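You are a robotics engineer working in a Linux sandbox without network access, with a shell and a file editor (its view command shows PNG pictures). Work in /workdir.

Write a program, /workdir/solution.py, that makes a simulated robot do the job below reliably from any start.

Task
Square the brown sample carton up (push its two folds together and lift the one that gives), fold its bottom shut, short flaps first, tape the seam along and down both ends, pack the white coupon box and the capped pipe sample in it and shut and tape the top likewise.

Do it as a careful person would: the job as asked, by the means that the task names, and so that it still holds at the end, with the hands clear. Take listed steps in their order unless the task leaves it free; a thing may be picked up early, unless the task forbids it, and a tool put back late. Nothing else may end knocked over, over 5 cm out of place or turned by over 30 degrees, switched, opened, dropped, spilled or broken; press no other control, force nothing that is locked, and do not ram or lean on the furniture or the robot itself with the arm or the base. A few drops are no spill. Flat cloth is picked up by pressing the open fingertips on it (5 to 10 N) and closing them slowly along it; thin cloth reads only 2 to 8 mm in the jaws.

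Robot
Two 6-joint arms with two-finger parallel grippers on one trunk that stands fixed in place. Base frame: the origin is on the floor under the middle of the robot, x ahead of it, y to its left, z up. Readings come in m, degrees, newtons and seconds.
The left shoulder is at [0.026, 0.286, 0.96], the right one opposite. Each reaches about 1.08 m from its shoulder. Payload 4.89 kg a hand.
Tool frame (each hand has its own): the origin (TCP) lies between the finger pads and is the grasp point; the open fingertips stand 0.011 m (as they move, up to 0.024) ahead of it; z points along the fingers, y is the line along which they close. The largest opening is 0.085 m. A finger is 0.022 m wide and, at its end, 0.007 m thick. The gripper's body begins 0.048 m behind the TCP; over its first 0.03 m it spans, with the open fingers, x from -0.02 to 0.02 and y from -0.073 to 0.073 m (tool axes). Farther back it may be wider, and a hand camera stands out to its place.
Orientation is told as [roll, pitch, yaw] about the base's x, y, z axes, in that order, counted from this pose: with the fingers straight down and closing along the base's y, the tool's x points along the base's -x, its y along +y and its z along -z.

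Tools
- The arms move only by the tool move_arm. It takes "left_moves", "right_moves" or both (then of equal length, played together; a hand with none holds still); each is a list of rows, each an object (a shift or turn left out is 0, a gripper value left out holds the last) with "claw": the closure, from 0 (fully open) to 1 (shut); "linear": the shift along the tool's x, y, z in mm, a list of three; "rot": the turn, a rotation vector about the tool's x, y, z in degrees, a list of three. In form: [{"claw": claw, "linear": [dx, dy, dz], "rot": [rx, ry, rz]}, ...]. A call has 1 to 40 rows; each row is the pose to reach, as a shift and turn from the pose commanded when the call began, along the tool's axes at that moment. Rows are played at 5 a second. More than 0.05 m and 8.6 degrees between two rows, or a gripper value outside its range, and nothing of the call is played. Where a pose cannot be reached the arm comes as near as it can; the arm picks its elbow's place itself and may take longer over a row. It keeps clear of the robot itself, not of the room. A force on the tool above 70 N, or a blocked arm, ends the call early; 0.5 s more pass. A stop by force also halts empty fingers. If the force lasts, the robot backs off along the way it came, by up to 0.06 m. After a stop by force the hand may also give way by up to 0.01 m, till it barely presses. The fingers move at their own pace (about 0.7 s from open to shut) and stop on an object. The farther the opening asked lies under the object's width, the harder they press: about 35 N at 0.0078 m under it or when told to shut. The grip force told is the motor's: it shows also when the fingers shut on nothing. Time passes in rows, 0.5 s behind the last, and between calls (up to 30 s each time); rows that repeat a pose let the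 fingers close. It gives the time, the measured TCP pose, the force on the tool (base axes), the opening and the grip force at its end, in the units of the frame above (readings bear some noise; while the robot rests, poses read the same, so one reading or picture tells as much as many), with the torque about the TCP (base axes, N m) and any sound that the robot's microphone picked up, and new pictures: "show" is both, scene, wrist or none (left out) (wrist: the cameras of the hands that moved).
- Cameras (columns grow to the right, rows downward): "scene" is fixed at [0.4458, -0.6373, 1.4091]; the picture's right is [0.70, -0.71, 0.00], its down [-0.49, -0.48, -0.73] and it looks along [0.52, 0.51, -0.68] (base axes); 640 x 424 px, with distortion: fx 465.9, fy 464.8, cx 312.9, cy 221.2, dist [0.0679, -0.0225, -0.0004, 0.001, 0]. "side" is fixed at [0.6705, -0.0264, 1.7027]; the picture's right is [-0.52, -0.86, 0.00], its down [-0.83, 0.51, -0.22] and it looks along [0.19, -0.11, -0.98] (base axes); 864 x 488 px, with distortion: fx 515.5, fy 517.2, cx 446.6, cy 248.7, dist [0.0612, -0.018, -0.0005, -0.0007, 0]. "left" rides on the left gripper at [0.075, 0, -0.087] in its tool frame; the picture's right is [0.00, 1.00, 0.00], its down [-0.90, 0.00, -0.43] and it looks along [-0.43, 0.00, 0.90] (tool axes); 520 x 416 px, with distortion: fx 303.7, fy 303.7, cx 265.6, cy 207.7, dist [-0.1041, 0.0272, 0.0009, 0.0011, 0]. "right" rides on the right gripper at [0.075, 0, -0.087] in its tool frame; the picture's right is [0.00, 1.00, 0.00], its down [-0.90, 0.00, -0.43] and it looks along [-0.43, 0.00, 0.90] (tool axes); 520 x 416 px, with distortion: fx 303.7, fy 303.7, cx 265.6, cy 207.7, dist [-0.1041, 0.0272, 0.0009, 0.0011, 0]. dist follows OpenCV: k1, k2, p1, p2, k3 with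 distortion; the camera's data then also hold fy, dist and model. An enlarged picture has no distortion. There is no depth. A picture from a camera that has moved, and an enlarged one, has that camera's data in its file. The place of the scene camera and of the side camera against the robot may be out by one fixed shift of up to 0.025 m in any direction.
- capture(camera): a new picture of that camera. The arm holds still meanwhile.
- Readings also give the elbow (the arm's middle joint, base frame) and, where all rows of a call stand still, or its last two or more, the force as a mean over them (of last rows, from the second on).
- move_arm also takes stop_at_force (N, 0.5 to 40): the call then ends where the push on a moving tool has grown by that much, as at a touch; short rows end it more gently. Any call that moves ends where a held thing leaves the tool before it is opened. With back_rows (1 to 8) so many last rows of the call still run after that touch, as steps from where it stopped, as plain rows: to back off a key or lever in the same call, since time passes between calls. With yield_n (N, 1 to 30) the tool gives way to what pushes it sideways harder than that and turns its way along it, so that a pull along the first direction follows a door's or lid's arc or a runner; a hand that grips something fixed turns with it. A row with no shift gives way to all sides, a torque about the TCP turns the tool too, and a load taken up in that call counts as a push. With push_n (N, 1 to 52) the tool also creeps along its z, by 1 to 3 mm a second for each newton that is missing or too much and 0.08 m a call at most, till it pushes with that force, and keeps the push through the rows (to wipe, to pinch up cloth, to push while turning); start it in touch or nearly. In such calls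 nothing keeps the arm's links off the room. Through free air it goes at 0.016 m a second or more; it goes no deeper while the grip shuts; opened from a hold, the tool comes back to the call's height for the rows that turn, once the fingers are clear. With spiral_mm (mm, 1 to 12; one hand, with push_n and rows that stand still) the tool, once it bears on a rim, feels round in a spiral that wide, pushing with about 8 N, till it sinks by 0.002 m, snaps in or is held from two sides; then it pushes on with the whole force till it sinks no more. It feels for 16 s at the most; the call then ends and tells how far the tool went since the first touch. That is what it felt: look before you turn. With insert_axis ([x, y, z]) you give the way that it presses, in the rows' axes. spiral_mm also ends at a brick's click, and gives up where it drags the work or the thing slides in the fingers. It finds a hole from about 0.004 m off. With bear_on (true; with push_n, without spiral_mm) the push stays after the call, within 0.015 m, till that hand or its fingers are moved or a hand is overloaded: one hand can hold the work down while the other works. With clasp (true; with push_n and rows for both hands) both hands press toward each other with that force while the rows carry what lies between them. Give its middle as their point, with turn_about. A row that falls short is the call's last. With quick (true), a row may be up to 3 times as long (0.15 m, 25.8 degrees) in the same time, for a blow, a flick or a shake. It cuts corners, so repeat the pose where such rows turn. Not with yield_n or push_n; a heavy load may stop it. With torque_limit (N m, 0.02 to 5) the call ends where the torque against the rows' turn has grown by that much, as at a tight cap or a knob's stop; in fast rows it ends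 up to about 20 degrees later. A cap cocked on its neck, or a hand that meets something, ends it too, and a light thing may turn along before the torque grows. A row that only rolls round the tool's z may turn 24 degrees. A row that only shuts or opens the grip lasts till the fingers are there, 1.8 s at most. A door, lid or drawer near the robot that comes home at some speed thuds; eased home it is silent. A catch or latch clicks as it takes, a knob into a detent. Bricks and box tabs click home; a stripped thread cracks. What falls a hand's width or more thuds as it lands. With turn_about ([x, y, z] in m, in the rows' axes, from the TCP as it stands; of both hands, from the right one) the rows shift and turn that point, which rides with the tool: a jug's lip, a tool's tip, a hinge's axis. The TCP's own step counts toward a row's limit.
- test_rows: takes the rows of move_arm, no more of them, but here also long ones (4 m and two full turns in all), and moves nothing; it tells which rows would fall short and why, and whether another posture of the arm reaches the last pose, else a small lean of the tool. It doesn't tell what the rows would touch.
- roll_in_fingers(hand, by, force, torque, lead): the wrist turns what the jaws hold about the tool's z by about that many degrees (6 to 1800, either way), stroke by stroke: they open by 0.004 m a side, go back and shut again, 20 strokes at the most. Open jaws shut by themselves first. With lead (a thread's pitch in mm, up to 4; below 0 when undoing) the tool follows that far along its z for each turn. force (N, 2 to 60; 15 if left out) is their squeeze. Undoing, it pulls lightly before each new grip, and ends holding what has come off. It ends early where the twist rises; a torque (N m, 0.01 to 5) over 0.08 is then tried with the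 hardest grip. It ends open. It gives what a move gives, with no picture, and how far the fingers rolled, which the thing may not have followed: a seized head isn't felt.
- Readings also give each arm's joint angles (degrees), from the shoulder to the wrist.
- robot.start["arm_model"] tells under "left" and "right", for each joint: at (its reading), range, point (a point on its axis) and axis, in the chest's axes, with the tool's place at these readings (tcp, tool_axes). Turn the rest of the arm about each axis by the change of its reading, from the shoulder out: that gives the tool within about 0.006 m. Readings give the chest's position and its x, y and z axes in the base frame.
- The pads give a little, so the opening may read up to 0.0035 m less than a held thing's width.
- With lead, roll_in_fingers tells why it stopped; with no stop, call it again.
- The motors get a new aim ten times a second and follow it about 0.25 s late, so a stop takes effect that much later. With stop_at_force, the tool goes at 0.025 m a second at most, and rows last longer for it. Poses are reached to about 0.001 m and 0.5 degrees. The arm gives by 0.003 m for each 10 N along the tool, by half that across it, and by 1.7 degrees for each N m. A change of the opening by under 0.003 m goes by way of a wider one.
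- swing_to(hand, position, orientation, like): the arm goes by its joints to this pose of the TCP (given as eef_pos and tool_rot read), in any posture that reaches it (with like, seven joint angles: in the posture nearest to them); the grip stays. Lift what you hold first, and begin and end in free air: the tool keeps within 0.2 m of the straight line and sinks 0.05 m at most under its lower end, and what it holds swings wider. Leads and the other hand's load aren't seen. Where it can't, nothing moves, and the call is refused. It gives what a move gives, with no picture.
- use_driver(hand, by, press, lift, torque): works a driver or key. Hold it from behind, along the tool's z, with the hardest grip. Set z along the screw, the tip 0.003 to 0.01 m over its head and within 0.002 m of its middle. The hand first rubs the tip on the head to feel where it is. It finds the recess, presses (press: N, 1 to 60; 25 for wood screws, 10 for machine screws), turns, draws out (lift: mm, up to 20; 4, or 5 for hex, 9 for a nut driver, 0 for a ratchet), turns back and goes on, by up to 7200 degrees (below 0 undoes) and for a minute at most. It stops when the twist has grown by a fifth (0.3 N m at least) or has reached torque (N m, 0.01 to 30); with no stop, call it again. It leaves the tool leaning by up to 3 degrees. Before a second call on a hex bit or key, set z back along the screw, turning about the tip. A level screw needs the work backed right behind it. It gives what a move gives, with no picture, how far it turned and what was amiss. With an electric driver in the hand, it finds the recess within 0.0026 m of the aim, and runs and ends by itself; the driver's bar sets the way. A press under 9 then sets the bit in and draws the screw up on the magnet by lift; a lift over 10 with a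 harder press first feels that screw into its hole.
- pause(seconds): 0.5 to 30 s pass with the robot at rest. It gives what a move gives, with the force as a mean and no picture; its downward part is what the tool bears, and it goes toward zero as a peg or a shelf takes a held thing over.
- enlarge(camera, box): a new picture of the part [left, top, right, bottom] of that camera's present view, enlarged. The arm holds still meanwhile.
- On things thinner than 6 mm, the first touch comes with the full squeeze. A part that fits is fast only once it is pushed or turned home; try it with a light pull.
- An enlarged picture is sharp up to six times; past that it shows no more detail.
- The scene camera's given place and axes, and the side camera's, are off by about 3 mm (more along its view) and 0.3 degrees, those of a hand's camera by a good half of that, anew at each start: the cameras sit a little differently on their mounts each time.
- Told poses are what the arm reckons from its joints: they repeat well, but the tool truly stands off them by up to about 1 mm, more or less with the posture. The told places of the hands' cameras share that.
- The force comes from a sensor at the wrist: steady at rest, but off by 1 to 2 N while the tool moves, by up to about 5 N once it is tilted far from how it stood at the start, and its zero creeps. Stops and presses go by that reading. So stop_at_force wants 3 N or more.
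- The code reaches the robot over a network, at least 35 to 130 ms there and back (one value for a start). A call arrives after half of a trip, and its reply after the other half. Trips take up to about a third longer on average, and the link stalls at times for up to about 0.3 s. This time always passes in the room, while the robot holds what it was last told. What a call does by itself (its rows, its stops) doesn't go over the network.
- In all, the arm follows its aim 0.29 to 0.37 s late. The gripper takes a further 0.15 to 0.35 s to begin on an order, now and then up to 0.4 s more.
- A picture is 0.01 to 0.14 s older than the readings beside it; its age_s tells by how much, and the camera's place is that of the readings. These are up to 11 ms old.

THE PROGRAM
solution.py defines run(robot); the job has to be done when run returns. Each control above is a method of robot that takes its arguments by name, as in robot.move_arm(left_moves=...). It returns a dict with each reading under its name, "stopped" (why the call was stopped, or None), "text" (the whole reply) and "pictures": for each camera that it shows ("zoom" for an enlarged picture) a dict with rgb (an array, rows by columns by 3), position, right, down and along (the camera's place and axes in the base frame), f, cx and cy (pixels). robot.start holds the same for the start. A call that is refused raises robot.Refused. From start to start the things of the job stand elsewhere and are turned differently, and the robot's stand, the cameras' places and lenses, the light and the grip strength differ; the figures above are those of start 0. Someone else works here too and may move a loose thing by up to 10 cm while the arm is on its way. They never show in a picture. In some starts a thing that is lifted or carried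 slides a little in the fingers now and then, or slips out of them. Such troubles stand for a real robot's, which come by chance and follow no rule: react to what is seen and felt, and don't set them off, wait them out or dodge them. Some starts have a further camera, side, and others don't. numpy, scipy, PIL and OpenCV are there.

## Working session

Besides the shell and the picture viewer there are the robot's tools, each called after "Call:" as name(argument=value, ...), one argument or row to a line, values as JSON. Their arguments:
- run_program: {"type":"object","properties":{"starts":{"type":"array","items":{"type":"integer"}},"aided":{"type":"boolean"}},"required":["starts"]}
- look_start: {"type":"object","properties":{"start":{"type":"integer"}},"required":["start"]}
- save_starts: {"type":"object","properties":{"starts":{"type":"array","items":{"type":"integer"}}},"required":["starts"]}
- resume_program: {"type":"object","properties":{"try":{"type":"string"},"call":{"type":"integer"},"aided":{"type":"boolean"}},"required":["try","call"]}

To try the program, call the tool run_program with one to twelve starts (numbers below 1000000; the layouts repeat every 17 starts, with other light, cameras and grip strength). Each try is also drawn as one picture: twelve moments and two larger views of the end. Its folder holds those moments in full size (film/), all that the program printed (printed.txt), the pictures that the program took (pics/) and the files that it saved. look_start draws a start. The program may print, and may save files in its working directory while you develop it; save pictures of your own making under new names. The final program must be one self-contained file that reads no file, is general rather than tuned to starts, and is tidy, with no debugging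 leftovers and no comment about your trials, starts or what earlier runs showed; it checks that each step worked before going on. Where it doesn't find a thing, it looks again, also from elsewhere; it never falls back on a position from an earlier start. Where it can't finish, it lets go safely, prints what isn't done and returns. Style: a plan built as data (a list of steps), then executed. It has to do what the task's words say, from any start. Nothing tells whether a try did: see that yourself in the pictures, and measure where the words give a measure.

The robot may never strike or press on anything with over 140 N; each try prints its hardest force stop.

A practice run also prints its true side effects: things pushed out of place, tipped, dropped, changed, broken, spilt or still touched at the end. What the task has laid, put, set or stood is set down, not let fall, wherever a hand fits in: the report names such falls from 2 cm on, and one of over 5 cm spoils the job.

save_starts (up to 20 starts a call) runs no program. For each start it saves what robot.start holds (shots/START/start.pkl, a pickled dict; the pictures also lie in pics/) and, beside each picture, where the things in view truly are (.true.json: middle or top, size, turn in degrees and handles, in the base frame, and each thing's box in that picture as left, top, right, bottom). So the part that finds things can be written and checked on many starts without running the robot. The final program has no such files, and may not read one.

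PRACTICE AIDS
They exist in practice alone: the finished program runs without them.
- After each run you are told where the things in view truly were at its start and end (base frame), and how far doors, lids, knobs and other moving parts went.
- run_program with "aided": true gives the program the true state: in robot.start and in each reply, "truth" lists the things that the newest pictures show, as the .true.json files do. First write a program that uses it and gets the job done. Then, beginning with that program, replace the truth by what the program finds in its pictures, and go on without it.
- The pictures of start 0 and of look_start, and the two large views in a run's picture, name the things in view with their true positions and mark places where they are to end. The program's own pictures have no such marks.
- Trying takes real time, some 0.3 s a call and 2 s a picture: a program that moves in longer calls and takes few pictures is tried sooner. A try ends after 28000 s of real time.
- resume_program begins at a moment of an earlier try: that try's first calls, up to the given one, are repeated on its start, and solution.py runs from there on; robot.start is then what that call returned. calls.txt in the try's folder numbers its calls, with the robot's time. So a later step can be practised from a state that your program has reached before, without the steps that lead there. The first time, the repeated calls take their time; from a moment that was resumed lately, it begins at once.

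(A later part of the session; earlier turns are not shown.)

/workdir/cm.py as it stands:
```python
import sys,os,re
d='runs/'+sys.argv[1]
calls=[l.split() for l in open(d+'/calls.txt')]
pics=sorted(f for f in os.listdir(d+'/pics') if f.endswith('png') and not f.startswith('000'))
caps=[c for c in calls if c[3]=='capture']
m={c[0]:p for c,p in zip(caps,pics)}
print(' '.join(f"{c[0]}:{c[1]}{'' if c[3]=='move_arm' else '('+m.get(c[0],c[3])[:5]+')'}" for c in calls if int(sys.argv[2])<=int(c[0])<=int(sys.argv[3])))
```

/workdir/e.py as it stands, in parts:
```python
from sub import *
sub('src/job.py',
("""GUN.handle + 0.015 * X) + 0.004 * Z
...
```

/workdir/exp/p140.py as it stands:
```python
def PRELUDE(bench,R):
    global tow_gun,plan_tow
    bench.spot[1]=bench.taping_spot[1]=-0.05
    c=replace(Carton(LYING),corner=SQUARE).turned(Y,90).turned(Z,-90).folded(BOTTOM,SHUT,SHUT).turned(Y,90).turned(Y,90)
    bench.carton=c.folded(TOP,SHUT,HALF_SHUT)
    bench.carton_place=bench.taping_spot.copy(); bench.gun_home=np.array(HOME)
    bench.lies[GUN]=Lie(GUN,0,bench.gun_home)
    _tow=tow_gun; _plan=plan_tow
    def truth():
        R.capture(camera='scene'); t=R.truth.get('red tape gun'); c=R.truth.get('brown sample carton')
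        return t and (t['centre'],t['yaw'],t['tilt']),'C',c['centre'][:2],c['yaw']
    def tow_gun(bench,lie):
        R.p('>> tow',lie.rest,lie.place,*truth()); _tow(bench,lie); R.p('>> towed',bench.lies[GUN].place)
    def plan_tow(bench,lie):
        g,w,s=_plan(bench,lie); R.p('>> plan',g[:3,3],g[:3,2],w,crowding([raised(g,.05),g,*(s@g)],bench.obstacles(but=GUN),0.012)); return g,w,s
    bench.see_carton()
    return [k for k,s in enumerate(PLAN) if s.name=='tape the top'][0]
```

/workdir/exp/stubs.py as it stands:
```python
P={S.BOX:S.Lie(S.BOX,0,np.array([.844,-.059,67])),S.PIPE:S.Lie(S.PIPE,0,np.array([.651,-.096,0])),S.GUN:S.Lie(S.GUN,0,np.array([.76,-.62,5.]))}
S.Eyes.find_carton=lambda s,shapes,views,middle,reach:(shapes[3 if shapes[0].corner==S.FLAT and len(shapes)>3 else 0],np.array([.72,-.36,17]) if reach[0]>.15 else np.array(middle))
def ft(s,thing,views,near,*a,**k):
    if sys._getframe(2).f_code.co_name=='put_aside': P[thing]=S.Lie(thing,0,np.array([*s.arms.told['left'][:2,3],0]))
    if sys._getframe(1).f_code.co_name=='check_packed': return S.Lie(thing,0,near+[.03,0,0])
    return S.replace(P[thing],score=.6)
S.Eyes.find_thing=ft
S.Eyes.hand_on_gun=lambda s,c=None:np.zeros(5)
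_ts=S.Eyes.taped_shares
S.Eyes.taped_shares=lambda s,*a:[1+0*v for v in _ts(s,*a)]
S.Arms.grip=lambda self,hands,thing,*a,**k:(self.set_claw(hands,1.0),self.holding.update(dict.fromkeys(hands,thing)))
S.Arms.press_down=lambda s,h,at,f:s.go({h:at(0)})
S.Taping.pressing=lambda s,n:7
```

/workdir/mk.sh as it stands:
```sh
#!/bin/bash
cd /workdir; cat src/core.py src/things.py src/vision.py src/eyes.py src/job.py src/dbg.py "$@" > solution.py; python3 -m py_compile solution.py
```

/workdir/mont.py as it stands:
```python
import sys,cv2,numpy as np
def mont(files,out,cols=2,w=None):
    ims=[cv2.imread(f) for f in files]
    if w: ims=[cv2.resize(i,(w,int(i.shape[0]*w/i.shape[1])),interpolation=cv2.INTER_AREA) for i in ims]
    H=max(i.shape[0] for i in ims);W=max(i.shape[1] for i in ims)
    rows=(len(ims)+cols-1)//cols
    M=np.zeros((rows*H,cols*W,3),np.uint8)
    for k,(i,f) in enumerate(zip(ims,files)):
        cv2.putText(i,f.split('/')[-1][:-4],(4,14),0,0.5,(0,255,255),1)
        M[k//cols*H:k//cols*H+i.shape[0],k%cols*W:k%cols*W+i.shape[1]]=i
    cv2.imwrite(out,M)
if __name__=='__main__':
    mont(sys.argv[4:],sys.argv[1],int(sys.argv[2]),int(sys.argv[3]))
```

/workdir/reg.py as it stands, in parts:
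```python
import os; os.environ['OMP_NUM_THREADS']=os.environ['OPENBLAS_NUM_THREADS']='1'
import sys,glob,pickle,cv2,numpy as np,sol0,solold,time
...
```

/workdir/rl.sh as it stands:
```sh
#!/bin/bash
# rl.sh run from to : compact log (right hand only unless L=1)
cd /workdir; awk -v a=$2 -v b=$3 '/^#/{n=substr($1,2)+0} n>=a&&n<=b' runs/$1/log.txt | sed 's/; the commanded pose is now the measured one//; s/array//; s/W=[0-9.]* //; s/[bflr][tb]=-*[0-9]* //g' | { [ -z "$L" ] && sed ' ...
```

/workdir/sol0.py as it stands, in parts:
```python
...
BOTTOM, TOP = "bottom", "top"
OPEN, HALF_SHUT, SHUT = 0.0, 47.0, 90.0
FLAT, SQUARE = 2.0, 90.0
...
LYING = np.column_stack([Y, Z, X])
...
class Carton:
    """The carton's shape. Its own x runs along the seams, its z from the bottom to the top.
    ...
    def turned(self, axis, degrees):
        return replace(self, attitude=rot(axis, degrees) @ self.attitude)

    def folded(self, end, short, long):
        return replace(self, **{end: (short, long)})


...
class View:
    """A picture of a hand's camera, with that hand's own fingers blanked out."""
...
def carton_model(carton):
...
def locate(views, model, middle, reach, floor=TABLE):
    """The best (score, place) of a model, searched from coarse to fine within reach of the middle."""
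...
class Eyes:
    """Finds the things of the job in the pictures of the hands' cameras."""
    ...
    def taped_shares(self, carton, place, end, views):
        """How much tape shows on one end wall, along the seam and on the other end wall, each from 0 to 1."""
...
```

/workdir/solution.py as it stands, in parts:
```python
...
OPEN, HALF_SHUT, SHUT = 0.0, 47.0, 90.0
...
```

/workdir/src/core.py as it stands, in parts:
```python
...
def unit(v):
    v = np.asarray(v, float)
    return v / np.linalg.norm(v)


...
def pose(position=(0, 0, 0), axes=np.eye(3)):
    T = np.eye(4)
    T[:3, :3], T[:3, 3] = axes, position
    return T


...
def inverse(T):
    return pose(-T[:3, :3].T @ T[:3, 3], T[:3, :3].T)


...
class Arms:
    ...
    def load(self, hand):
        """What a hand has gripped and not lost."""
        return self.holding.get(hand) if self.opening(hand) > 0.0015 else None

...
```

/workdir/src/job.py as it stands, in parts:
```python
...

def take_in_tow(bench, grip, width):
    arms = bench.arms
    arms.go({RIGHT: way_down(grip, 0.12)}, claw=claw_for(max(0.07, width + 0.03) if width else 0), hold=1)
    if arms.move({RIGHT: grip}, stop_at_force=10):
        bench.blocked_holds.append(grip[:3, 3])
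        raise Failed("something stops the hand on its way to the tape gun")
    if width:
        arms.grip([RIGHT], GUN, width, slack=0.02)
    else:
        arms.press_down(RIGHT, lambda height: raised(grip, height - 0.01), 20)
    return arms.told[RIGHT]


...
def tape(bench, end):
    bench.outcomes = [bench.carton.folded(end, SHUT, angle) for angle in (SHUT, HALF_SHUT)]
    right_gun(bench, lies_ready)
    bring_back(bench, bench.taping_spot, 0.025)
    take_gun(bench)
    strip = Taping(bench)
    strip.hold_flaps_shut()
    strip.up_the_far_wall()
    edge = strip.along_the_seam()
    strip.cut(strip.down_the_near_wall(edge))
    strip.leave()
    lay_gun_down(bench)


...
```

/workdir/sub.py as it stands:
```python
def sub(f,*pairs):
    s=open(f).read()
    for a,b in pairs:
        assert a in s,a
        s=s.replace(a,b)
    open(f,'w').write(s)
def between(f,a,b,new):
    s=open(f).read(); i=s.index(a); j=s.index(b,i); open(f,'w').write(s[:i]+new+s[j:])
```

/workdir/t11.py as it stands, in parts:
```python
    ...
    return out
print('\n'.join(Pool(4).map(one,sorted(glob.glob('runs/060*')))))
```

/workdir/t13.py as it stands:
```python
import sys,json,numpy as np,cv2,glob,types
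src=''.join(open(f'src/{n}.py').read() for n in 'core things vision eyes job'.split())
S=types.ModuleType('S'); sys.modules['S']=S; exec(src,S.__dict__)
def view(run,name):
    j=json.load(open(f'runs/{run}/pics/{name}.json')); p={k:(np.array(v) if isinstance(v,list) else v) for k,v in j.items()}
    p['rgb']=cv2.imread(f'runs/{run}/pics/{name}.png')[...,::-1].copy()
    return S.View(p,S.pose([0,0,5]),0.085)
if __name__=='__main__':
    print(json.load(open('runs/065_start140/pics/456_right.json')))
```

```bash
cd /workdir && sed -i '1i HOME=[0.747,-0.391,-12.]' exp/p140.py && cat src/{core,things,vision,eyes,job}.py > solution.py && awk 'length>120' solution.py; python3 mock.py 2>&1 | tail -2; ./mk.sh exp/debug.py exp/p140.py
```

```text
The carton is packed, shut and taped.
mock calls 288
```

Call:
resume_program(
  try="065_start140",
  call=387,
  aided=true,
)

```text
start 140: the program ran to its end; ended at 1209 s after 139 calls; force stops 0; side effects: none; picture: runs/066_start140/film.png
truly, at the start (base frame, m): brown sample carton middle [0.857, -0.057, 0.742], turned -83.0 degrees; white coupon box middle [0.998, 0.248, 0.756], turned -28.0 degrees; brown sample carton inside top [0.813, -0.062, 0.818], turned -83.0 degrees; capped pipe sample middle [0.815, 0.23, 0.762], turned -21.0 degrees; brown sample carton back bottom flap middle [0.787, -0.216, 0.751], turned to 0.0 degrees (shut 90.0, open 0.0); brown sample carton right bottom flap middle [0.795, -0.25, 0.744], turned to -0.0 degrees (shut 90.0, open 0.0); brown sample carton front bottom flap middle [0.769, -0.067, 0.742], turned to 0.0 degrees (shut 90.0, open 0.0); brown sample carton left bottom flap middle [0.768, -0.032, 0.748], turned to 0.0 degrees (shut 90.0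, open 0.0)
truly, at the end (base frame, m): brown sample carton middle [0.724, 0.035, 0.792], turned 0.0 degrees; white coupon box middle [0.727, -0.081, 0.763], turned -179.0 degrees; brown sample carton inside top [0.724, -0.042, 0.748], turned 0.0 degrees; capped pipe sample middle [0.727, -0.005, 0.765], turned 169.0 degrees; brown sample carton front top flap middle [0.724, -0.003, 0.843], turned to 90.4 degrees (shut 90.0, open 0.0); brown sample carton back top flap middle [0.73, -0.08, 0.843], turned to 90.2 degrees (shut 90.0, open 0.0); brown sample carton left top flap middle [0.653, -0.04, 0.838], turned to 92.4 degrees (shut 90.0, open 0.0); brown sample carton back wall middle [0.73, -0.118, 0.792], turned to 92.3 degrees (shut 90.0, open 0.0); brown sample carton right top flap middle [0.801, -0.043, 0.837], turned to 93.1 degrees (shut 90.0, open 0.0); brown sample carton left wall middle [0.615, -0.042, 0.792], turned to 87.7 degrees (shut 90.0, open 0.0)
truly, parts that move: brown sample carton back bottom flap turns from 90 (shut) to 0 (open) degrees: 0 at the start, 0 to 90.4 on the way, 90 at the end; brown sample carton right bottom flap turns from 90 (shut) to 0 (open) degrees: -0 at the start, -0.7 to 170.7 on the way, 89.7 at the end; brown sample carton front bottom flap turns from 90 (shut) to 0 (open) degrees: 0 at the start, -0.3 to 90.4 on the way, 90 at the end; brown sample carton left bottom flap turns from 90 (shut) to 0 (open) degrees: 0 at the start, -2.9 to 170.7 on the way, 89.7 at the end; brown sample carton left wall turns from 90 (shut) to 0 (open) degrees: 2 at the start, 2 to 135 on the way, 87.7 at the end; brown sample carton left top flap turns from 90 (shut) to 0 (open) degrees: 0 at the start, 0 to 170 on the way, 92.4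 at the end; brown sample carton front top flap turns from 90 (shut) to 0 (open) degrees: 0 at the start, -0.3 to 90.4 on the way, 90.4 at the end; brown sample carton back wall turns from 90 (shut) to 0 (open) degrees: 178 at the start, 45 to 178 on the way, 92.3 at the end
('DONE',)
```

```bash
cd /workdir; ./rl.sh 066_start140 10 62 | grep -v "^#.* R\[[0-9]*,-*[0-9]*,10[56][0-9]\]" | cut -c1-150
```

```text
  look4 tape gun (0, ([ 0.828 , -0.281 , 38.5516])) [0.34, 0.15, 0.12, 0.16, 0.16, 0.18, 0.23, 0.29, 0.31, 0.28, 0.27] err (array([ -9.7, -64.3,   0. 
  look5 tape gun (0, ([  0.875 ,  -0.052 , -85.7699])) [0.43] err (array([-0.1, -0.4,  0. ]), -86.0, 0) 2.5s
  look7 tape gun (0, ([  0.877 ,  -0.053 , -85.7699])) [0.61] err (array([ 1.9, -1.4,  0. ]), -86.0, 0) 1.6s
>> tow 0 [  0.877   -0.053  -85.7699] ([0.9, -0.144, 0.769], -86.0, 0) C [0.724, 0.035] 0.0
#20 test_rows C[724,35,792] y0 t90
#21 test_rows C[724,35,792] y0 t90
#22 test_rows C[724,35,792] y0 t90
>> plan [ 0.9129 -0.1797  0.832 ] [ 0.  0. -1.] 0 0
#23  R[863,-188,1071] F[-0.6,-0.3,0.4] o0.0 g21 C[724,35,792] y0 t90
#24  R[913,-180,952] F[-0.4,-0.8,0.7] o0.0 g21 C[724,35,792] y0 t90
#25  R[912,-180,832] F[-0.3,-0.7,0.5] o0.0 C[724,35,792] y0 t90
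#26  R[913,-180,821] F[-3.6,-1.0,11.8] o0.0 C[724,35,792] y0 t90
#27  R[913,-180,821] F[-5.0,-1.9,19.7] o0.0 C[724,35,792] y0 t90
#28  R[795,-399,822] F[5.9,-0.6,16.3] o0.0 C[724,35,792] y0 t90
#29  R[791,-399,898] F[0.2,-0.1,0.5] o0.0 C[724,35,792] y0 t90
>> towed [  0.7551  -0.2726 -85.7699]
#30  R[791,-399,1040] F[-0.1,-0.5,0.4] o0.0 C[724,35,792] y0 t90
  look9 tape gun (0, ([  0.7751,  -0.2686, -94.7354])) [0.61] err (array([-0.7, -0.7,  0. ]), -95.0, 0) 1.8s
>> tow 0 [  0.7751  -0.2686 -94.7354] ([0.786, -0.363, 0.769], -95.0, 0) C [0.724, 0.035] 0.0
#35 test_rows C[724,35,792] y0 t90
>> plan [ 0.7728 -0.2965  0.776 ] [-0.0214 -0.2579 -0.9659] 0.022 0
#36  R[773,-297,896] F[-0.3,0.0,0.0] o70.5 C[724,35,792] y0 t90
#37  R[773,-297,777] F[-0.8,-0.2,-0.1] o70.5 C[724,35,792] y0 t90
#38  R[773,-297,777] F[0.0,0.4,0.2] o22.0 g26 C[724,35,792] y0 t90
#39  R[775,-397,778] F[-0.7,-0.1,-1.1] o22.0 C[724,35,792] y0 t90
#40  R[775,-398,779] F[-0.8,0.1,0.5] o64.1 C[724,35,792] y0 t90
#41  R[753,-393,861] F[-0.8,-0.5,-0.1] o64.1 C[724,35,792] y0 t90
>> towed [  0.747  -0.391 -12.   ]
#42  R[752,-392,1040] F[-1.0,-1.0,-0.2] o64.1 C[724,35,792] y0 t90
  look11 tape gun (0, ([  0.748,  -0.392, -11.954])) [0.66] err (array([2.7, 0.1, 0. ]), -12.0, 0) 1.6s
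#46  R[791,-402,851] F[-1.2,-0.4,0.1] o56.0 C[724,35,792] y0 t90
  look12 tape gun (0, ([  0.748 ,  -0.391 , -12.5517])) [0.5] err (array([2.7, 0.1, 0. ]), -12.0, 0) 2.7s
#48  R[791,-401,841] F[-1.8,-0.5,0.4] o56.0 C[724,35,792] y0 t90
#49  R[791,-402,771] F[-1.9,0.5,0.2] o56.0 C[724,35,792] y0 t90
#50  R[791,-402,771] F[-0.8,-0.2,-0.1] o22.0 g27 C[724,35,792] y0 t90
  look13 grasp cal e [-3. -1.]
#52  R[855,-381,985] F[-1.5,-0.9,-2.9] o22.0 C[724,35,792] y0 t90
  look14 grasp [-1. -1. -4.] e [-3. -4.]
#54  L[677,-46,940] F[0.9,0.1,-0.6] o85.3 C[724,35,792] y0 t90
#55  L[677,-46,859] F[-0.7,0.1,11.9] o86.1 C[724,35,792] y0 t90
#56  L[677,-46,859] F[-1.6,0.2,21.9] o86.4 C[724,35,792] y0 t90
#57 R[872,-178,995] F[-1.8,-1.1,-3.2] o22.0 C[724,35,792] y0 t90
  look15 grasp [-1. -1. -4.] e [-3. -3.]
#59 R[871,-44,994] F[-0.5,-0.8,-2.5] o22.0 C[724,35,792] y0 t90
#60 R[855,-43,994] F[2.2,-1.9,-2.5] o22.0 C[724,35,792] y0 t90
#61 R[852,-43,995] F[3.3,-0.9,-3.2] o22.0 C[724,35,792] y0 t90
#62 R[850,-43,995] F[3.5,-0.8,-3.0] o22.3 | heard: rip C[724,35,792] y0 t90
```

```bash
cd /workdir && cat ends.py; python3 ends.py 065
```

```text
# ends.py runprefix -> v/a.png : per run the last near/far lookout of bottom and top
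import sys,glob,json,cv2,numpy as np
rows=[]
for d in sorted(glob.glob('runs/%s*'%sys.argv[1])):
    fs=sorted(f for f in glob.glob(d+'/pics/*.json') if 'true' not in f); J=[json.load(open(f)) for f in fs]
    far=[i for i,j in enumerate(J) if i>4 and j['position'][0]>0.85 and abs(j['right'][1]+0.866)<0.08 and abs(j['position'][1])<0.25]
    ims=[]
    for sel in ([i for i in far if J[i]['position'][2]>1.03],[i for i in far if J[i]['position'][2]<=1.03]):
        for i in ((sel[-1]-1,sel[-1]) if sel else (0,0)):
            im=cv2.resize(cv2.imread(fs[i][:-4]+'png')[:330,40:480],(232,174)); cv2.putText(im,d[-3:]+' '+fs[i].split('/')[-1][:3],(3,12),0,.4,(0,255,255)); ims.append(im)
    rows.append(np.hstack(ims))
rows+=[rows[0]*0]*(len(rows)%2)
cv2.imwrite('v/a.png',np.vstack([np.hstack(rows[i:i+2]) for i in range(0,len(rows),2)]))
```

View /workdir/v/a.png

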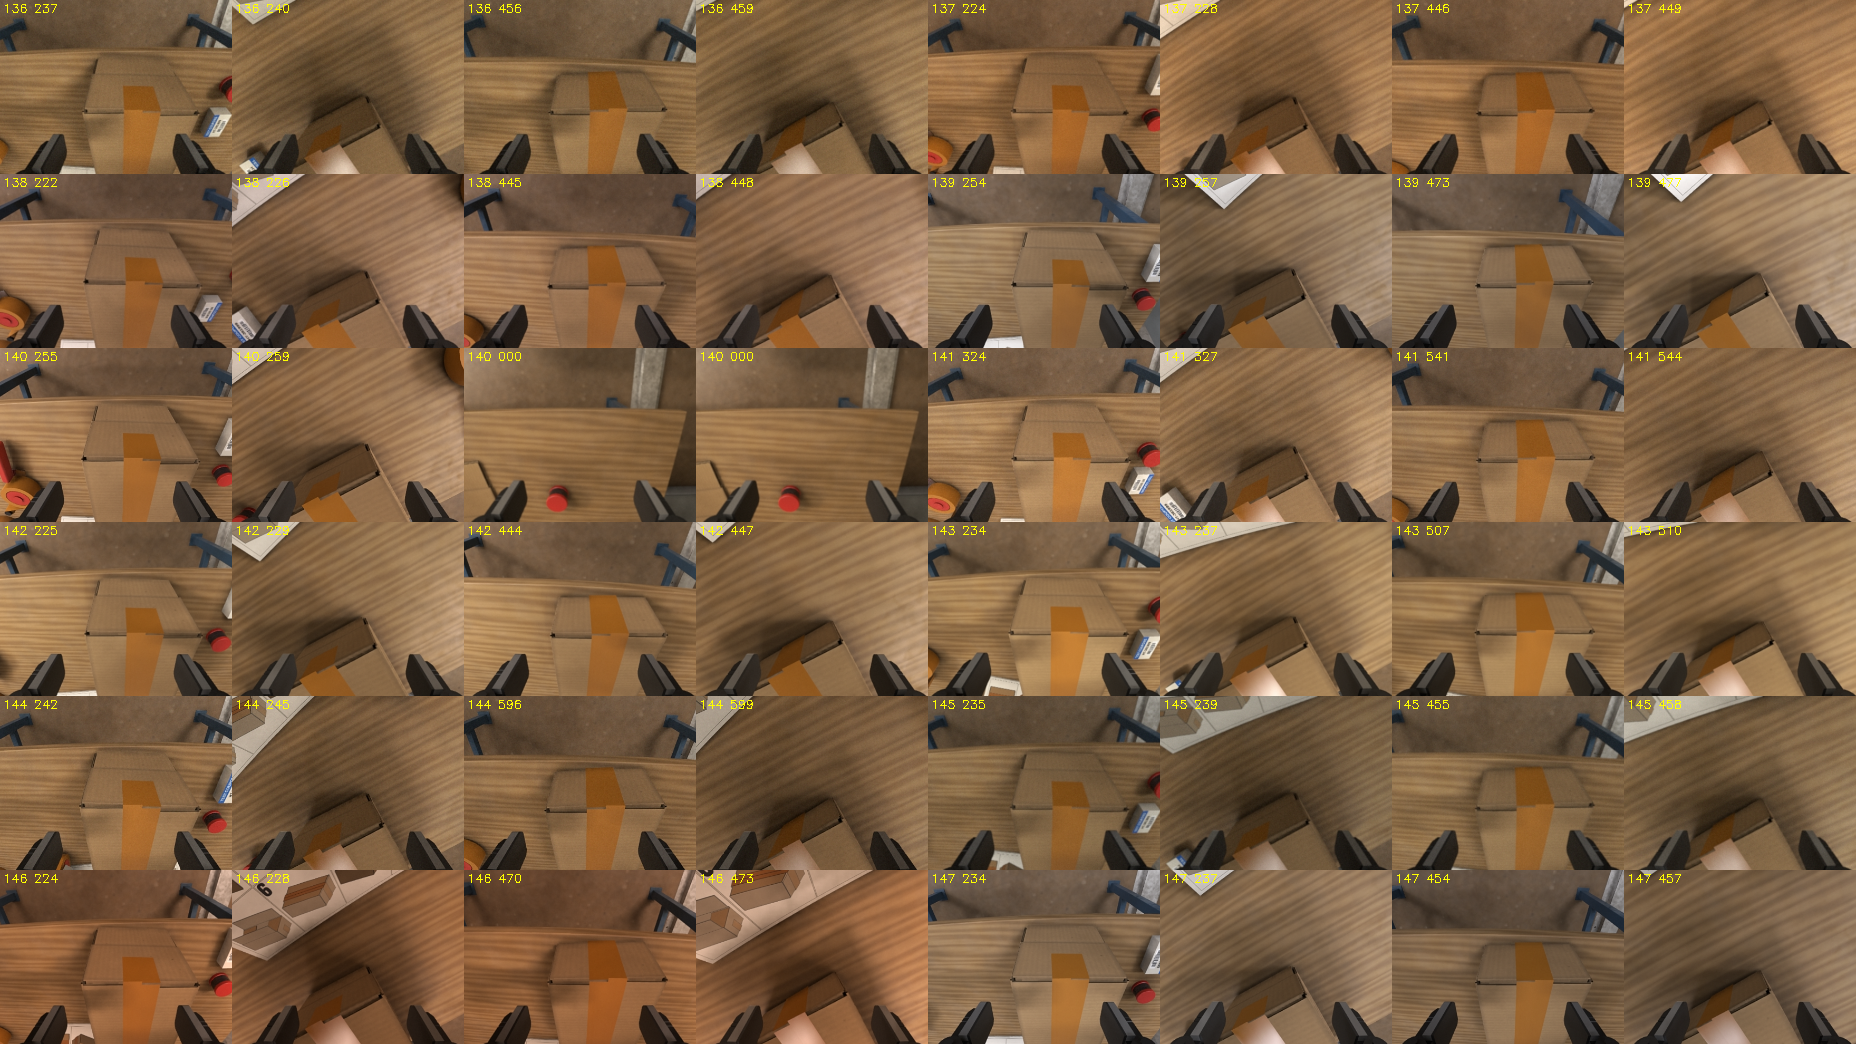

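```bash
cd /workdir; python3 cm.py 065_start141 108 215 | tr ' ' '\n' | grep -n "(" | tr '\n' ' '; echo; python3 cm.py 065_start144 160 360 | tr ' ' '\n' | grep "(" | tr '\n' ' '; ls runs/065_start141/film runs/065_start144/film | tr '\n' ' '
```

```text
3:110:248.6(140_r) 5:112:258.2(143_r) 11:118:271.6(149_r) 36:143:319.4(177_l) 37:144:320.4(178_r) 40:147:325.4(181_r) 41:148:326.6(182_r) 44:151:348.7(186_r) 47:154:353.3(189_r) 50:157:357.4(192_r) 51:158:387.4(test_) 61:168:430.7(205_l) 62:169:431.9(206_r) 65:172:437.1(210_r) 66:173:438.2(211_r) 69:176:461.6(215_r) 72:179:466.4(218_r) 75:182:470.5(221_r) 76:183:500.5(test_) 85:192:527.7(233_l) 86:193:528.7(234_r) 89:196:533.7(237_r) 90:197:534.9(238_r) 92:199:541.2(240_r) 96:203:551.8(244_r) 98:205:558.4(247_r) 103:210:571.4(252_r) 
188:391.8(227_r) 197:404.8(236_l) 198:405.9(237_r) 199:408.0(238_l) 200:409.3(239_r) 202:412.6(242_r) 205:420.8(245_r) 209:429.9(249_r) 210:431.1(250_r) 213:453.9(254_r) 216:487.3(258_r) 219:519.3(262_r) 222:524.1(265_r) 225:528.1(268_r) 228:560.3(272_r) 229:561.4(273_r) 232:581.1(276_r) 235:606.3(280_r) 238:632.9(283_r) 241:660.8(287_r) 244:665.5(290_r) 247:669.3(293_r) 248:697.4(test_) 249:697.4(test_) 250:697.5(test_) 251:697.6(test_) 252:697.6(test_) 253:697.7(test_) 254:697.8(test_) 255:697.9(test_) 256:697.9(test_) 257:698.0(test_) 266:734.6(314_l) 267:735.8(315_r) 270:740.4(318_r) 271:741.6(319_r) 274:760.1(322_r) 277:764.7(325_r) 280:768.7(328_r) 281:798.8(test_) 292:832.1(341_l) 293:833.1(342_r) 296:837.6(345_r) 297:838.6(346_r) 300:858.0(350_r) 303:862.5(353_r) 306:866.4(356_r) 307:896.5(test_) 316:925.2(367_l) 317:926.1(368_r) 320:930.5(371_r) 321:931.6(372_r) 322:933.8(test_) 331:963.9(383_l) 332:964.7(384_r) 335:969.1(387_r) 336:970.0(388_r) 337:972.8(389_r) 340:979.0(392_l) 341:980.2(393_r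) 350:1007.6(403_l) 351:1008.8(404_r) 360:1036.7(413_l) runs/065_start141/film: 00_0s.png 01_35s.png 02_75s.png 03_113s.png 04_174s.png 05_243s.png 06_387s.png 07_558s.png 08_769s.png 09_902s.png 10_1058s.png 11_1210s.png  runs/065_start144/film: 00_0s.png 01_36s.png 02_82s.png 03_129s.png 04_190s.png 05_299s.png 06_413s.png 07_735s.png 08_905s.png 09_1060s.png 10_1308s.png 11_1461s.png 
```

```bash
cd /workdir && python3 cm.py 065_start141 116 143; P=runs/065_start141/pics; Q=runs/065_start144/pics; python3 mont.py v/a.png 5 360 $P/143_right.png $P/149_right.png $P/177_left.png $P/178_right.png $P/192_right.png $Q/227_right.png $Q/237_right.png $Q/268_right.png $Q/293_right.png $Q/328_right.png
```

```text
116:268.1 117:271.6 118:271.6(149_r) 119:279.5 120:281.2 121:282.5 122:283.9 123:285.2 124:286.5 125:287.8 126:289.1 127:290.4 128:291.8 129:293.1 130:298.1 131:300.5 132:301.5 133:304.2 134:307.0 135:309.3 136:310.4 137:311.4 138:312.7 139:313.6 140:317.1 141:318.0 142:319.3 143:319.4(177_l)
```

View /workdir/v/a.png

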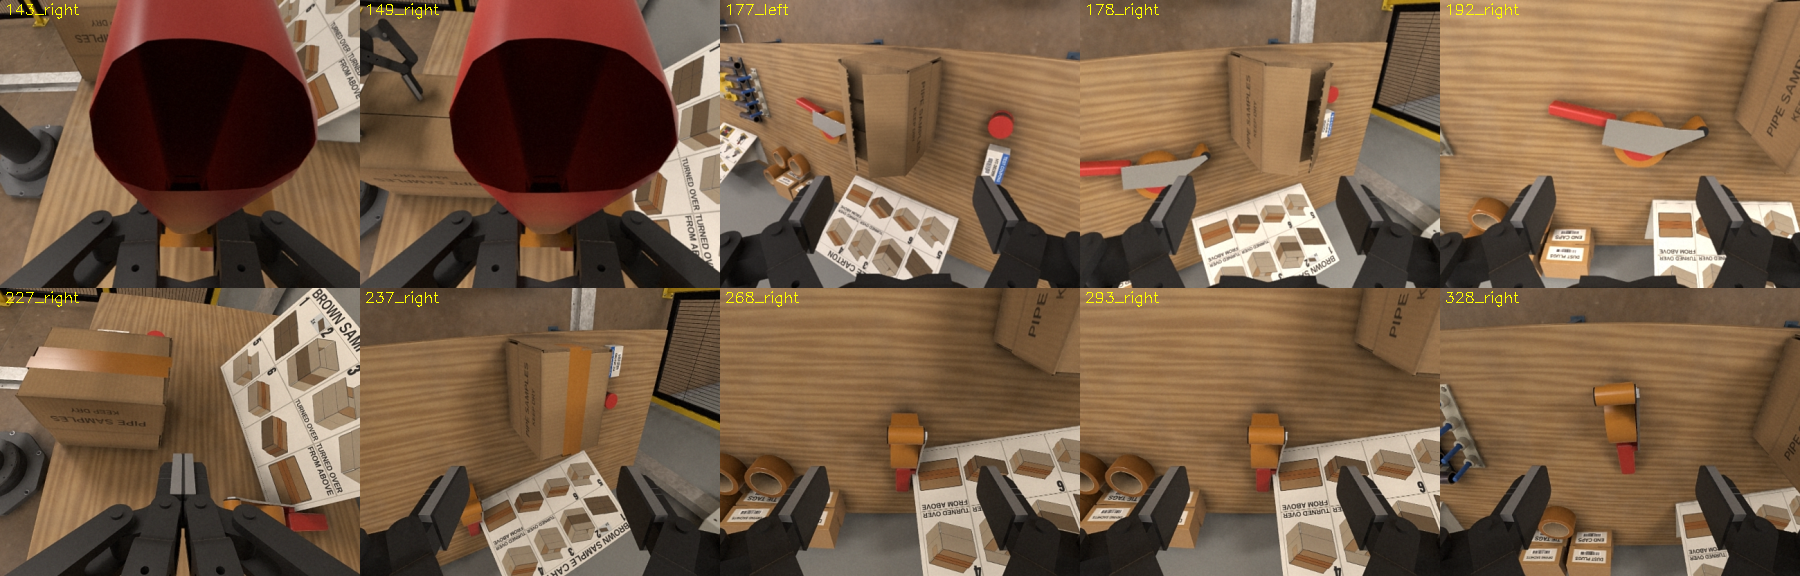

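```bash
cd /workdir && cat >> t13.py <<'E'
def hview(run,name,opening=0.085):
    j=json.load(open(f'runs/{run}/pics/{name}.json')); p={k:(np.array(v) if isinstance(v,list) else v) for k,v in j.items()}
    p['rgb']=cv2.imread(f'runs/{run}/pics/{name}.png')[...,::-1].copy()
    cam=S.pose(p['position'],np.column_stack([p[k] for k in('right','down','along')]))
    mount=S.pose([0.075,0,-0.087],np.column_stack([[0,1,0],S.unit([-0.9,0,-0.43]),S.unit([-0.43,0,0.9])]))
    return S.View(p,cam@S.inverse(mount),opening)
E
cat > /tmp/q.py <<'E'
import sys; sys.path.insert(0,'/workdir')
from t13 import *
from S import *
np.set_printoptions(precision=3,suppress=True)
E=Eyes(None,None)
b=replace(Carton(LYING),corner=SQUARE).turned(Y,90).turned(Z,-90)
t=b.folded(BOTTOM,SHUT,SHUT).turned(Y,90).turned(Y,90)
for run,l,r,c,end in (('065_start141','177_left','178_right',b,BOTTOM),('065_start141','205_left','206_right',b,BOTTOM),('065_start141','233_left','234_right',b,BOTTOM),('060_start132','174_left','175_right',b,BOTTOM),('065_start140','440_left','441_right',t,TOP),('065_start144','236_left','237_right',b,BOTTOM)):
    V=[hview(run,l),hview(run,r)]
    for a in (SHUT,43,47,51):
        sh=c.folded(end,SHUT,a); s,p=locate(V,carton_model(sh),(0.725,-0.05,0),(0.11,0.11,25))
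        print(run,l,a,round(s,3),p,np.round(E.taped_shares(sh,p,end,V),2) if a==SHUT else '')
E
python3 /tmp/q.py
```

```text
065_start141 177_left 90.0 0.194 [ 0.727 -0.049 -2.217] [0. 0. 0.]
065_start141 177_left 43 0.167 [ 0.727 -0.049 -2.217] 
065_start141 177_left 47 0.18 [ 0.727 -0.049 -2.217] 
065_start141 177_left 51 0.247 [ 0.727 -0.049 -2.217] 
065_start141 205_left 90.0 0.184 [ 0.725 -0.049 -1.663] [0. 0. 0.]
065_start141 205_left 43 0.164 [ 0.727 -0.05  -2.771] 
065_start141 205_left 47 0.181 [ 0.727 -0.049 -2.771] 
065_start141 205_left 51 0.239 [ 0.727 -0.049 -2.217] 
065_start141 233_left 90.0 0.175 [ 0.727 -0.049 -2.217] [0. 0. 0.]
065_start141 233_left 43 0.153 [ 0.726 -0.051 -3.326] 
065_start141 233_left 47 0.17 [ 0.727 -0.049 -2.771] 
065_start141 233_left 51 0.233 [ 0.727 -0.049 -2.771] 
060_start132 174_left 90.0 0.211 [ 0.725 -0.055  0.   ] [0. 0. 0.]
060_start132 174_left 43 0.206 [ 0.725 -0.054 -1.109] 
060_start132 174_left 47 0.235 [ 0.726 -0.054 -1.109] 
060_start132 174_left 51 0.192 [ 0.727 -0.053 -1.663] 
065_start140 440_left 90.0 0.131 [ 0.725 -0.043  0.554] [0. 0. 0.]
065_start140 440_left 43 0.169 [ 0.726 -0.043  1.663] 
065_start140 440_left 47 0.23 [ 0.726 -0.044  1.109] 
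065_start140 440_left 51 0.27 [ 0.727 -0.043  1.109] 
065_start144 236_left 90.0 0.32 [ 0.727 -0.049 -0.554] [0. 1. 0.]
065_start144 236_left 43 0.168 [ 0.721 -0.051 -1.109] 
065_start144 236_left 47 0.167 [ 0.722 -0.049 -1.663] 
065_start144 236_left 51 0.159 [ 0.721 -0.05  -2.217] 
```

```bash
cd /workdir && nproc && cat > /tmp/q.py <<'E'
import sys,os; sys.path.insert(0,'/workdir'); os.environ['OMP_NUM_THREADS']='1'
from t13 import *
from S import *
from multiprocessing import Pool
cv2.setNumThreads(1)
b=replace(Carton(LYING),corner=SQUARE).turned(Y,90).turned(Z,-90)
t=b.folded(BOTTOM,SHUT,SHUT).turned(Y,90).turned(Y,90)
def f(d):
    run=d.split('/')[-1]; fs=sorted(x[:-5].split('/')[-1] for x in glob.glob(d+'/pics/*.json') if 'true' not in x)
    J={n:json.load(open(f'{d}/pics/{n}.json')) for n in fs}
    over=lambda n,s:n.endswith(s) and J[n]['position'][2]>1.2
    pairs=[i for i in range(4,len(fs)-1) if over(fs[i],'left') and over(fs[i+1],'right')]
    inhand=[i for i,n in enumerate(fs) if i>4 and n.endswith('right') and J[n]['position'][2]<0.82]
    out=[]
    for c,end,k in ((b,BOTTOM,inhand[0]),(t,TOP,inhand[-1])):
        i=max(p for p in pairs if p<k); V=[hview(run,fs[i]),hview(run,fs[i+1])]
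        out.append([round(float(locate(V,carton_model(c.folded(end,SHUT,a)),(0.725,-0.05,0),(0.11,0.11,25))[0]),2) for a in (OPEN,43,47,49,51,55,SHUT)])
    return run,out
with Pool(4) as p:
    for r in p.map(f,sorted(glob.glob('runs/060*')+glob.glob('runs/065*'))): print(*r)
E
python3 /tmp/q.py
```

```text
2
060_start124 [[0.11, 0.23, 0.28, 0.25, 0.21, 0.2, 0.22], [0.1, 0.18, 0.28, 0.28, 0.25, 0.21, 0.13]]
060_start125 [[0.1, 0.2, 0.22, 0.21, 0.18, 0.16, 0.21], [0.09, 0.15, 0.21, 0.22, 0.2, 0.16, 0.1]]
060_start126 [[0.14, 0.19, 0.22, 0.21, 0.19, 0.16, 0.18], [0.09, 0.15, 0.2, 0.16, 0.14, 0.13, 0.11]]
060_start127 [[0.15, 0.26, 0.28, 0.3, 0.28, 0.23, 0.2], [0.09, 0.19, 0.24, 0.26, 0.26, 0.19, 0.11]]
060_start128 [[0.13, 0.22, 0.27, 0.27, 0.24, 0.2, 0.2], [0.11, 0.21, 0.27, 0.26, 0.22, 0.21, 0.13]]
060_start129 [[0.14, 0.2, 0.23, 0.24, 0.21, 0.17, 0.17], [0.1, 0.18, 0.26, 0.25, 0.22, 0.21, 0.13]]
060_start130 [[0.13, 0.24, 0.26, 0.23, 0.21, 0.2, 0.24], [0.11, 0.17, 0.26, 0.27, 0.24, 0.2, 0.13]]
060_start131 [[0.1, 0.19, 0.19, 0.18, 0.16, 0.14, 0.2], [0.11, 0.17, 0.19, 0.15, 0.14, 0.14, 0.12]]
060_start132 [[0.12, 0.21, 0.24, 0.22, 0.19, 0.17, 0.21], [0.1, 0.15, 0.23, 0.22, 0.2, 0.18, 0.1]]
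060_start133 [[0.13, 0.22, 0.29, 0.28, 0.25, 0.2, 0.17], [0.1, 0.21, 0.29, 0.31, 0.29, 0.23, 0.19]]
060_start134 [[0.12, 0.22, 0.28, 0.27, 0.22, 0.2, 0.19], [0.11, 0.22, 0.29, 0.28, 0.25, 0.21, 0.13]]
060_start135 [[0.14, 0.26, 0.32, 0.29, 0.26, 0.23, 0.21], [0.1, 0.21, 0.27, 0.27, 0.24, 0.19, 0.13]]
065_start136 [[0.11, 0.2, 0.23, 0.21, 0.19, 0.17, 0.18], [0.11, 0.19, 0.27, 0.26, 0.22, 0.2, 0.12]]
065_start137 [[0.11, 0.19, 0.2, 0.2, 0.18, 0.15, 0.18], [0.1, 0.17, 0.2, 0.17, 0.15, 0.14, 0.1]]
065_start138 [[0.16, 0.24, 0.29, 0.29, 0.25, 0.23, 0.25], [0.14, 0.23, 0.27, 0.26, 0.23, 0.22, 0.14]]
065_start139 [[0.14, 0.25, 0.3, 0.29, 0.24, 0.23, 0.2], [0.1, 0.23, 0.29, 0.3, 0.28, 0.23, 0.15]]
065_start140 [[0.16, 0.29, 0.31, 0.29, 0.26, 0.24, 0.26], [0.13, 0.23, 0.27, 0.26, 0.23, 0.2, 0.13]]
065_start141 [[0.13, 0.24, 0.28, 0.26, 0.22, 0.21, 0.23], [0.12, 0.2, 0.27, 0.26, 0.22, 0.2, 0.12]]
065_start142 [[0.15, 0.28, 0.31, 0.29, 0.27, 0.25, 0.27], [0.15, 0.26, 0.31, 0.3, 0.26, 0.23, 0.16]]
065_start143 [[0.15, 0.23, 0.29, 0.28, 0.22, 0.21, 0.18], [0.1, 0.2, 0.28, 0.27, 0.25, 0.21, 0.12]]
065_start144 [[0.13, 0.23, 0.27, 0.27, 0.23, 0.19, 0.2], [0.11, 0.19, 0.27, 0.26, 0.23, 0.19, 0.12]]
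065_start145 [[0.13, 0.21, 0.23, 0.23, 0.2, 0.17, 0.19], [0.1, 0.15, 0.21, 0.19, 0.17, 0.15, 0.09]]
065_start146 [[0.16, 0.23, 0.27, 0.27, 0.25, 0.21, 0.2], [0.09, 0.2, 0.27, 0.27, 0.24, 0.22, 0.15]]
065_start147 [[0.18, 0.26, 0.33, 0.3, 0.25, 0.25, 0.22], [0.13, 0.22, 0.3, 0.29, 0.25, 0.24, 0.14]]
```

```bash
cd /workdir && python3 - <<'E'
from sub import sub
sub('src/job.py',('for angle in (SHUT, HALF_SHUT)]\n    right_gun','for angle in (SHUT, HALF_SHUT + 4, HALF_SHUT)]\n    right_gun'),
('''def take_in_tow(bench, grip, width):
''','''def take_in_tow(bench, grip, width):
    """Grips the gun or presses on it; returns the hand's pose then."""
'''))
E
cat src/{core,things,vision,eyes,job}.py > solution.py && awk 'length>120' solution.py; python3 mock.py 2>&1 | tail -2; cp solution.py old/final_067.py; diff old/final_065.py solution.py
```

```text
The carton is packed, shut and taped.
mock calls 288
729a730
>         self.blocked_holds = []
1201c1202,1205
<     """The points at which the gun can be gripped from above, its width there, and how far it may be turned so."""
---
>     """The points at which the gun can be taken from above, its width there, and how far it may be turned so.
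> 
>     A level roll is too wide for the jaws; the shut fingertips press on it instead, which the width 0 stands for.
>     """
1205,1207c1209,1212
<     if lie.rest not in (Gun.FLAT, Gun.FACE_DOWN):
<         holds.append((apply(lie.frame(), GUN.roll + ROLL_WIDTH / 2 * Z) + 0.035 * Z, ROLL_WIDTH, 0))
<     return holds
---
>     hub = apply(lie.frame(), GUN.roll + ROLL_WIDTH / 2 * Z)
>     if lie.rest in (Gun.FLAT, Gun.FACE_DOWN):
>         return [*holds, (hub + 0.065 * Z, 0, 0)]
>     return [*holds, (hub + 0.035 * Z, ROLL_WIDTH, 0)]
1211c1216
<     """The grip, its width and the hand's poses after it that are in easy reach and keep clearest of all things."""
---
>     """The grip, its width and the hand's shifts after it that are in easy reach and keep clearest of all things."""
1217a1223
>         blocks = sum(apart(point, blocked) < 0.03 for blocked in bench.blocked_holds)
1220,1225c1226,1231
<             poses = [shift @ grip for shift in shifts]
<             crowded = crowding([raised(grip, 0.05), grip, *poses], others, 0.012) + crowding([grip], gun)
<             options.append((len(options) + 4000 * crowded + 1500 * stretch, grip, width, poses))
<     for _, grip, width, poses in sorted(options, key=lambda option: option[0]):
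<         if bench.arms.reaches(RIGHT, [*way_down(grip, 0.12), grip, *poses]):
<             return grip, width, poses
---
>             way = [raised(grip, 0.05), grip, *(shifts @ grip)]
>             crowded = crowding(way, others, 0.012) + crowding([grip], gun)
>             options.append((len(options) + 6000 * crowded + 1500 * stretch + 200 * blocks, grip, width, shifts))
>     for _, grip, width, shifts in sorted(options, key=lambda option: option[0]):
>         if bench.arms.reaches(RIGHT, [*way_down(grip, 0.12), grip, *(shifts @ grip)]):
>             return grip, width, shifts
1228a1235,1248
> def take_in_tow(bench, grip, width):
>     """Grips the gun or presses on it; returns the hand's pose then."""
>     arms = bench.arms
>     arms.go({RIGHT: way_down(grip, 0.12)}, claw=claw_for(max(0.07, width + 0.03) if width else 0), hold=1)
>     if arms.move({RIGHT: grip}, stop_at_force=10):
>         bench.blocked_holds.append(grip[:3, 3])
>         raise Failed("something stops the hand on its way to the tape gun")
>     if width:
>         arms.grip([RIGHT], GUN, width, slack=0.02)
>     else:
>         arms.press_down(RIGHT, lambda height: raised(grip, height - 0.01), 20)
>     return arms.told[RIGHT]
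> 
> 
1232,1236c1252,1254
<     grip, width, poses = plan_tow(bench, lie)
<     arms.go({RIGHT: way_down(grip, 0.12)}, claw=claw_for(max(0.07, width + 0.03)), hold=1)
<     arms.go({RIGHT: grip}, stop_at_force=10)
<     arms.grip([RIGHT], GUN, width, slack=0.02)
<     stop = arms.move({RIGHT: poses}, spin=15, stop_at_force=15, hold=1)
---
>     grip, width, shifts = plan_tow(bench, lie)
>     grip = take_in_tow(bench, grip, width)
>     stop = arms.move({RIGHT: shifts @ grip}, spin=15, stop_at_force=15 if width else 25, hold=1)
1239c1257,1258
<     arms.set_claw([RIGHT], claw_for(max(0.064, width + 0.03)))
---
>     if width:
>         arms.set_claw([RIGHT], claw_for(max(0.064, width + 0.03)))
1244d1262
<     bench.see_carton()
1447c1465
<     bench.outcomes = [bench.carton.folded(end, SHUT, angle) for angle in (SHUT, HALF_SHUT)]
---
>     bench.outcomes = [bench.carton.folded(end, SHUT, angle) for angle in (SHUT, HALF_SHUT + 4, HALF_SHUT)]
```

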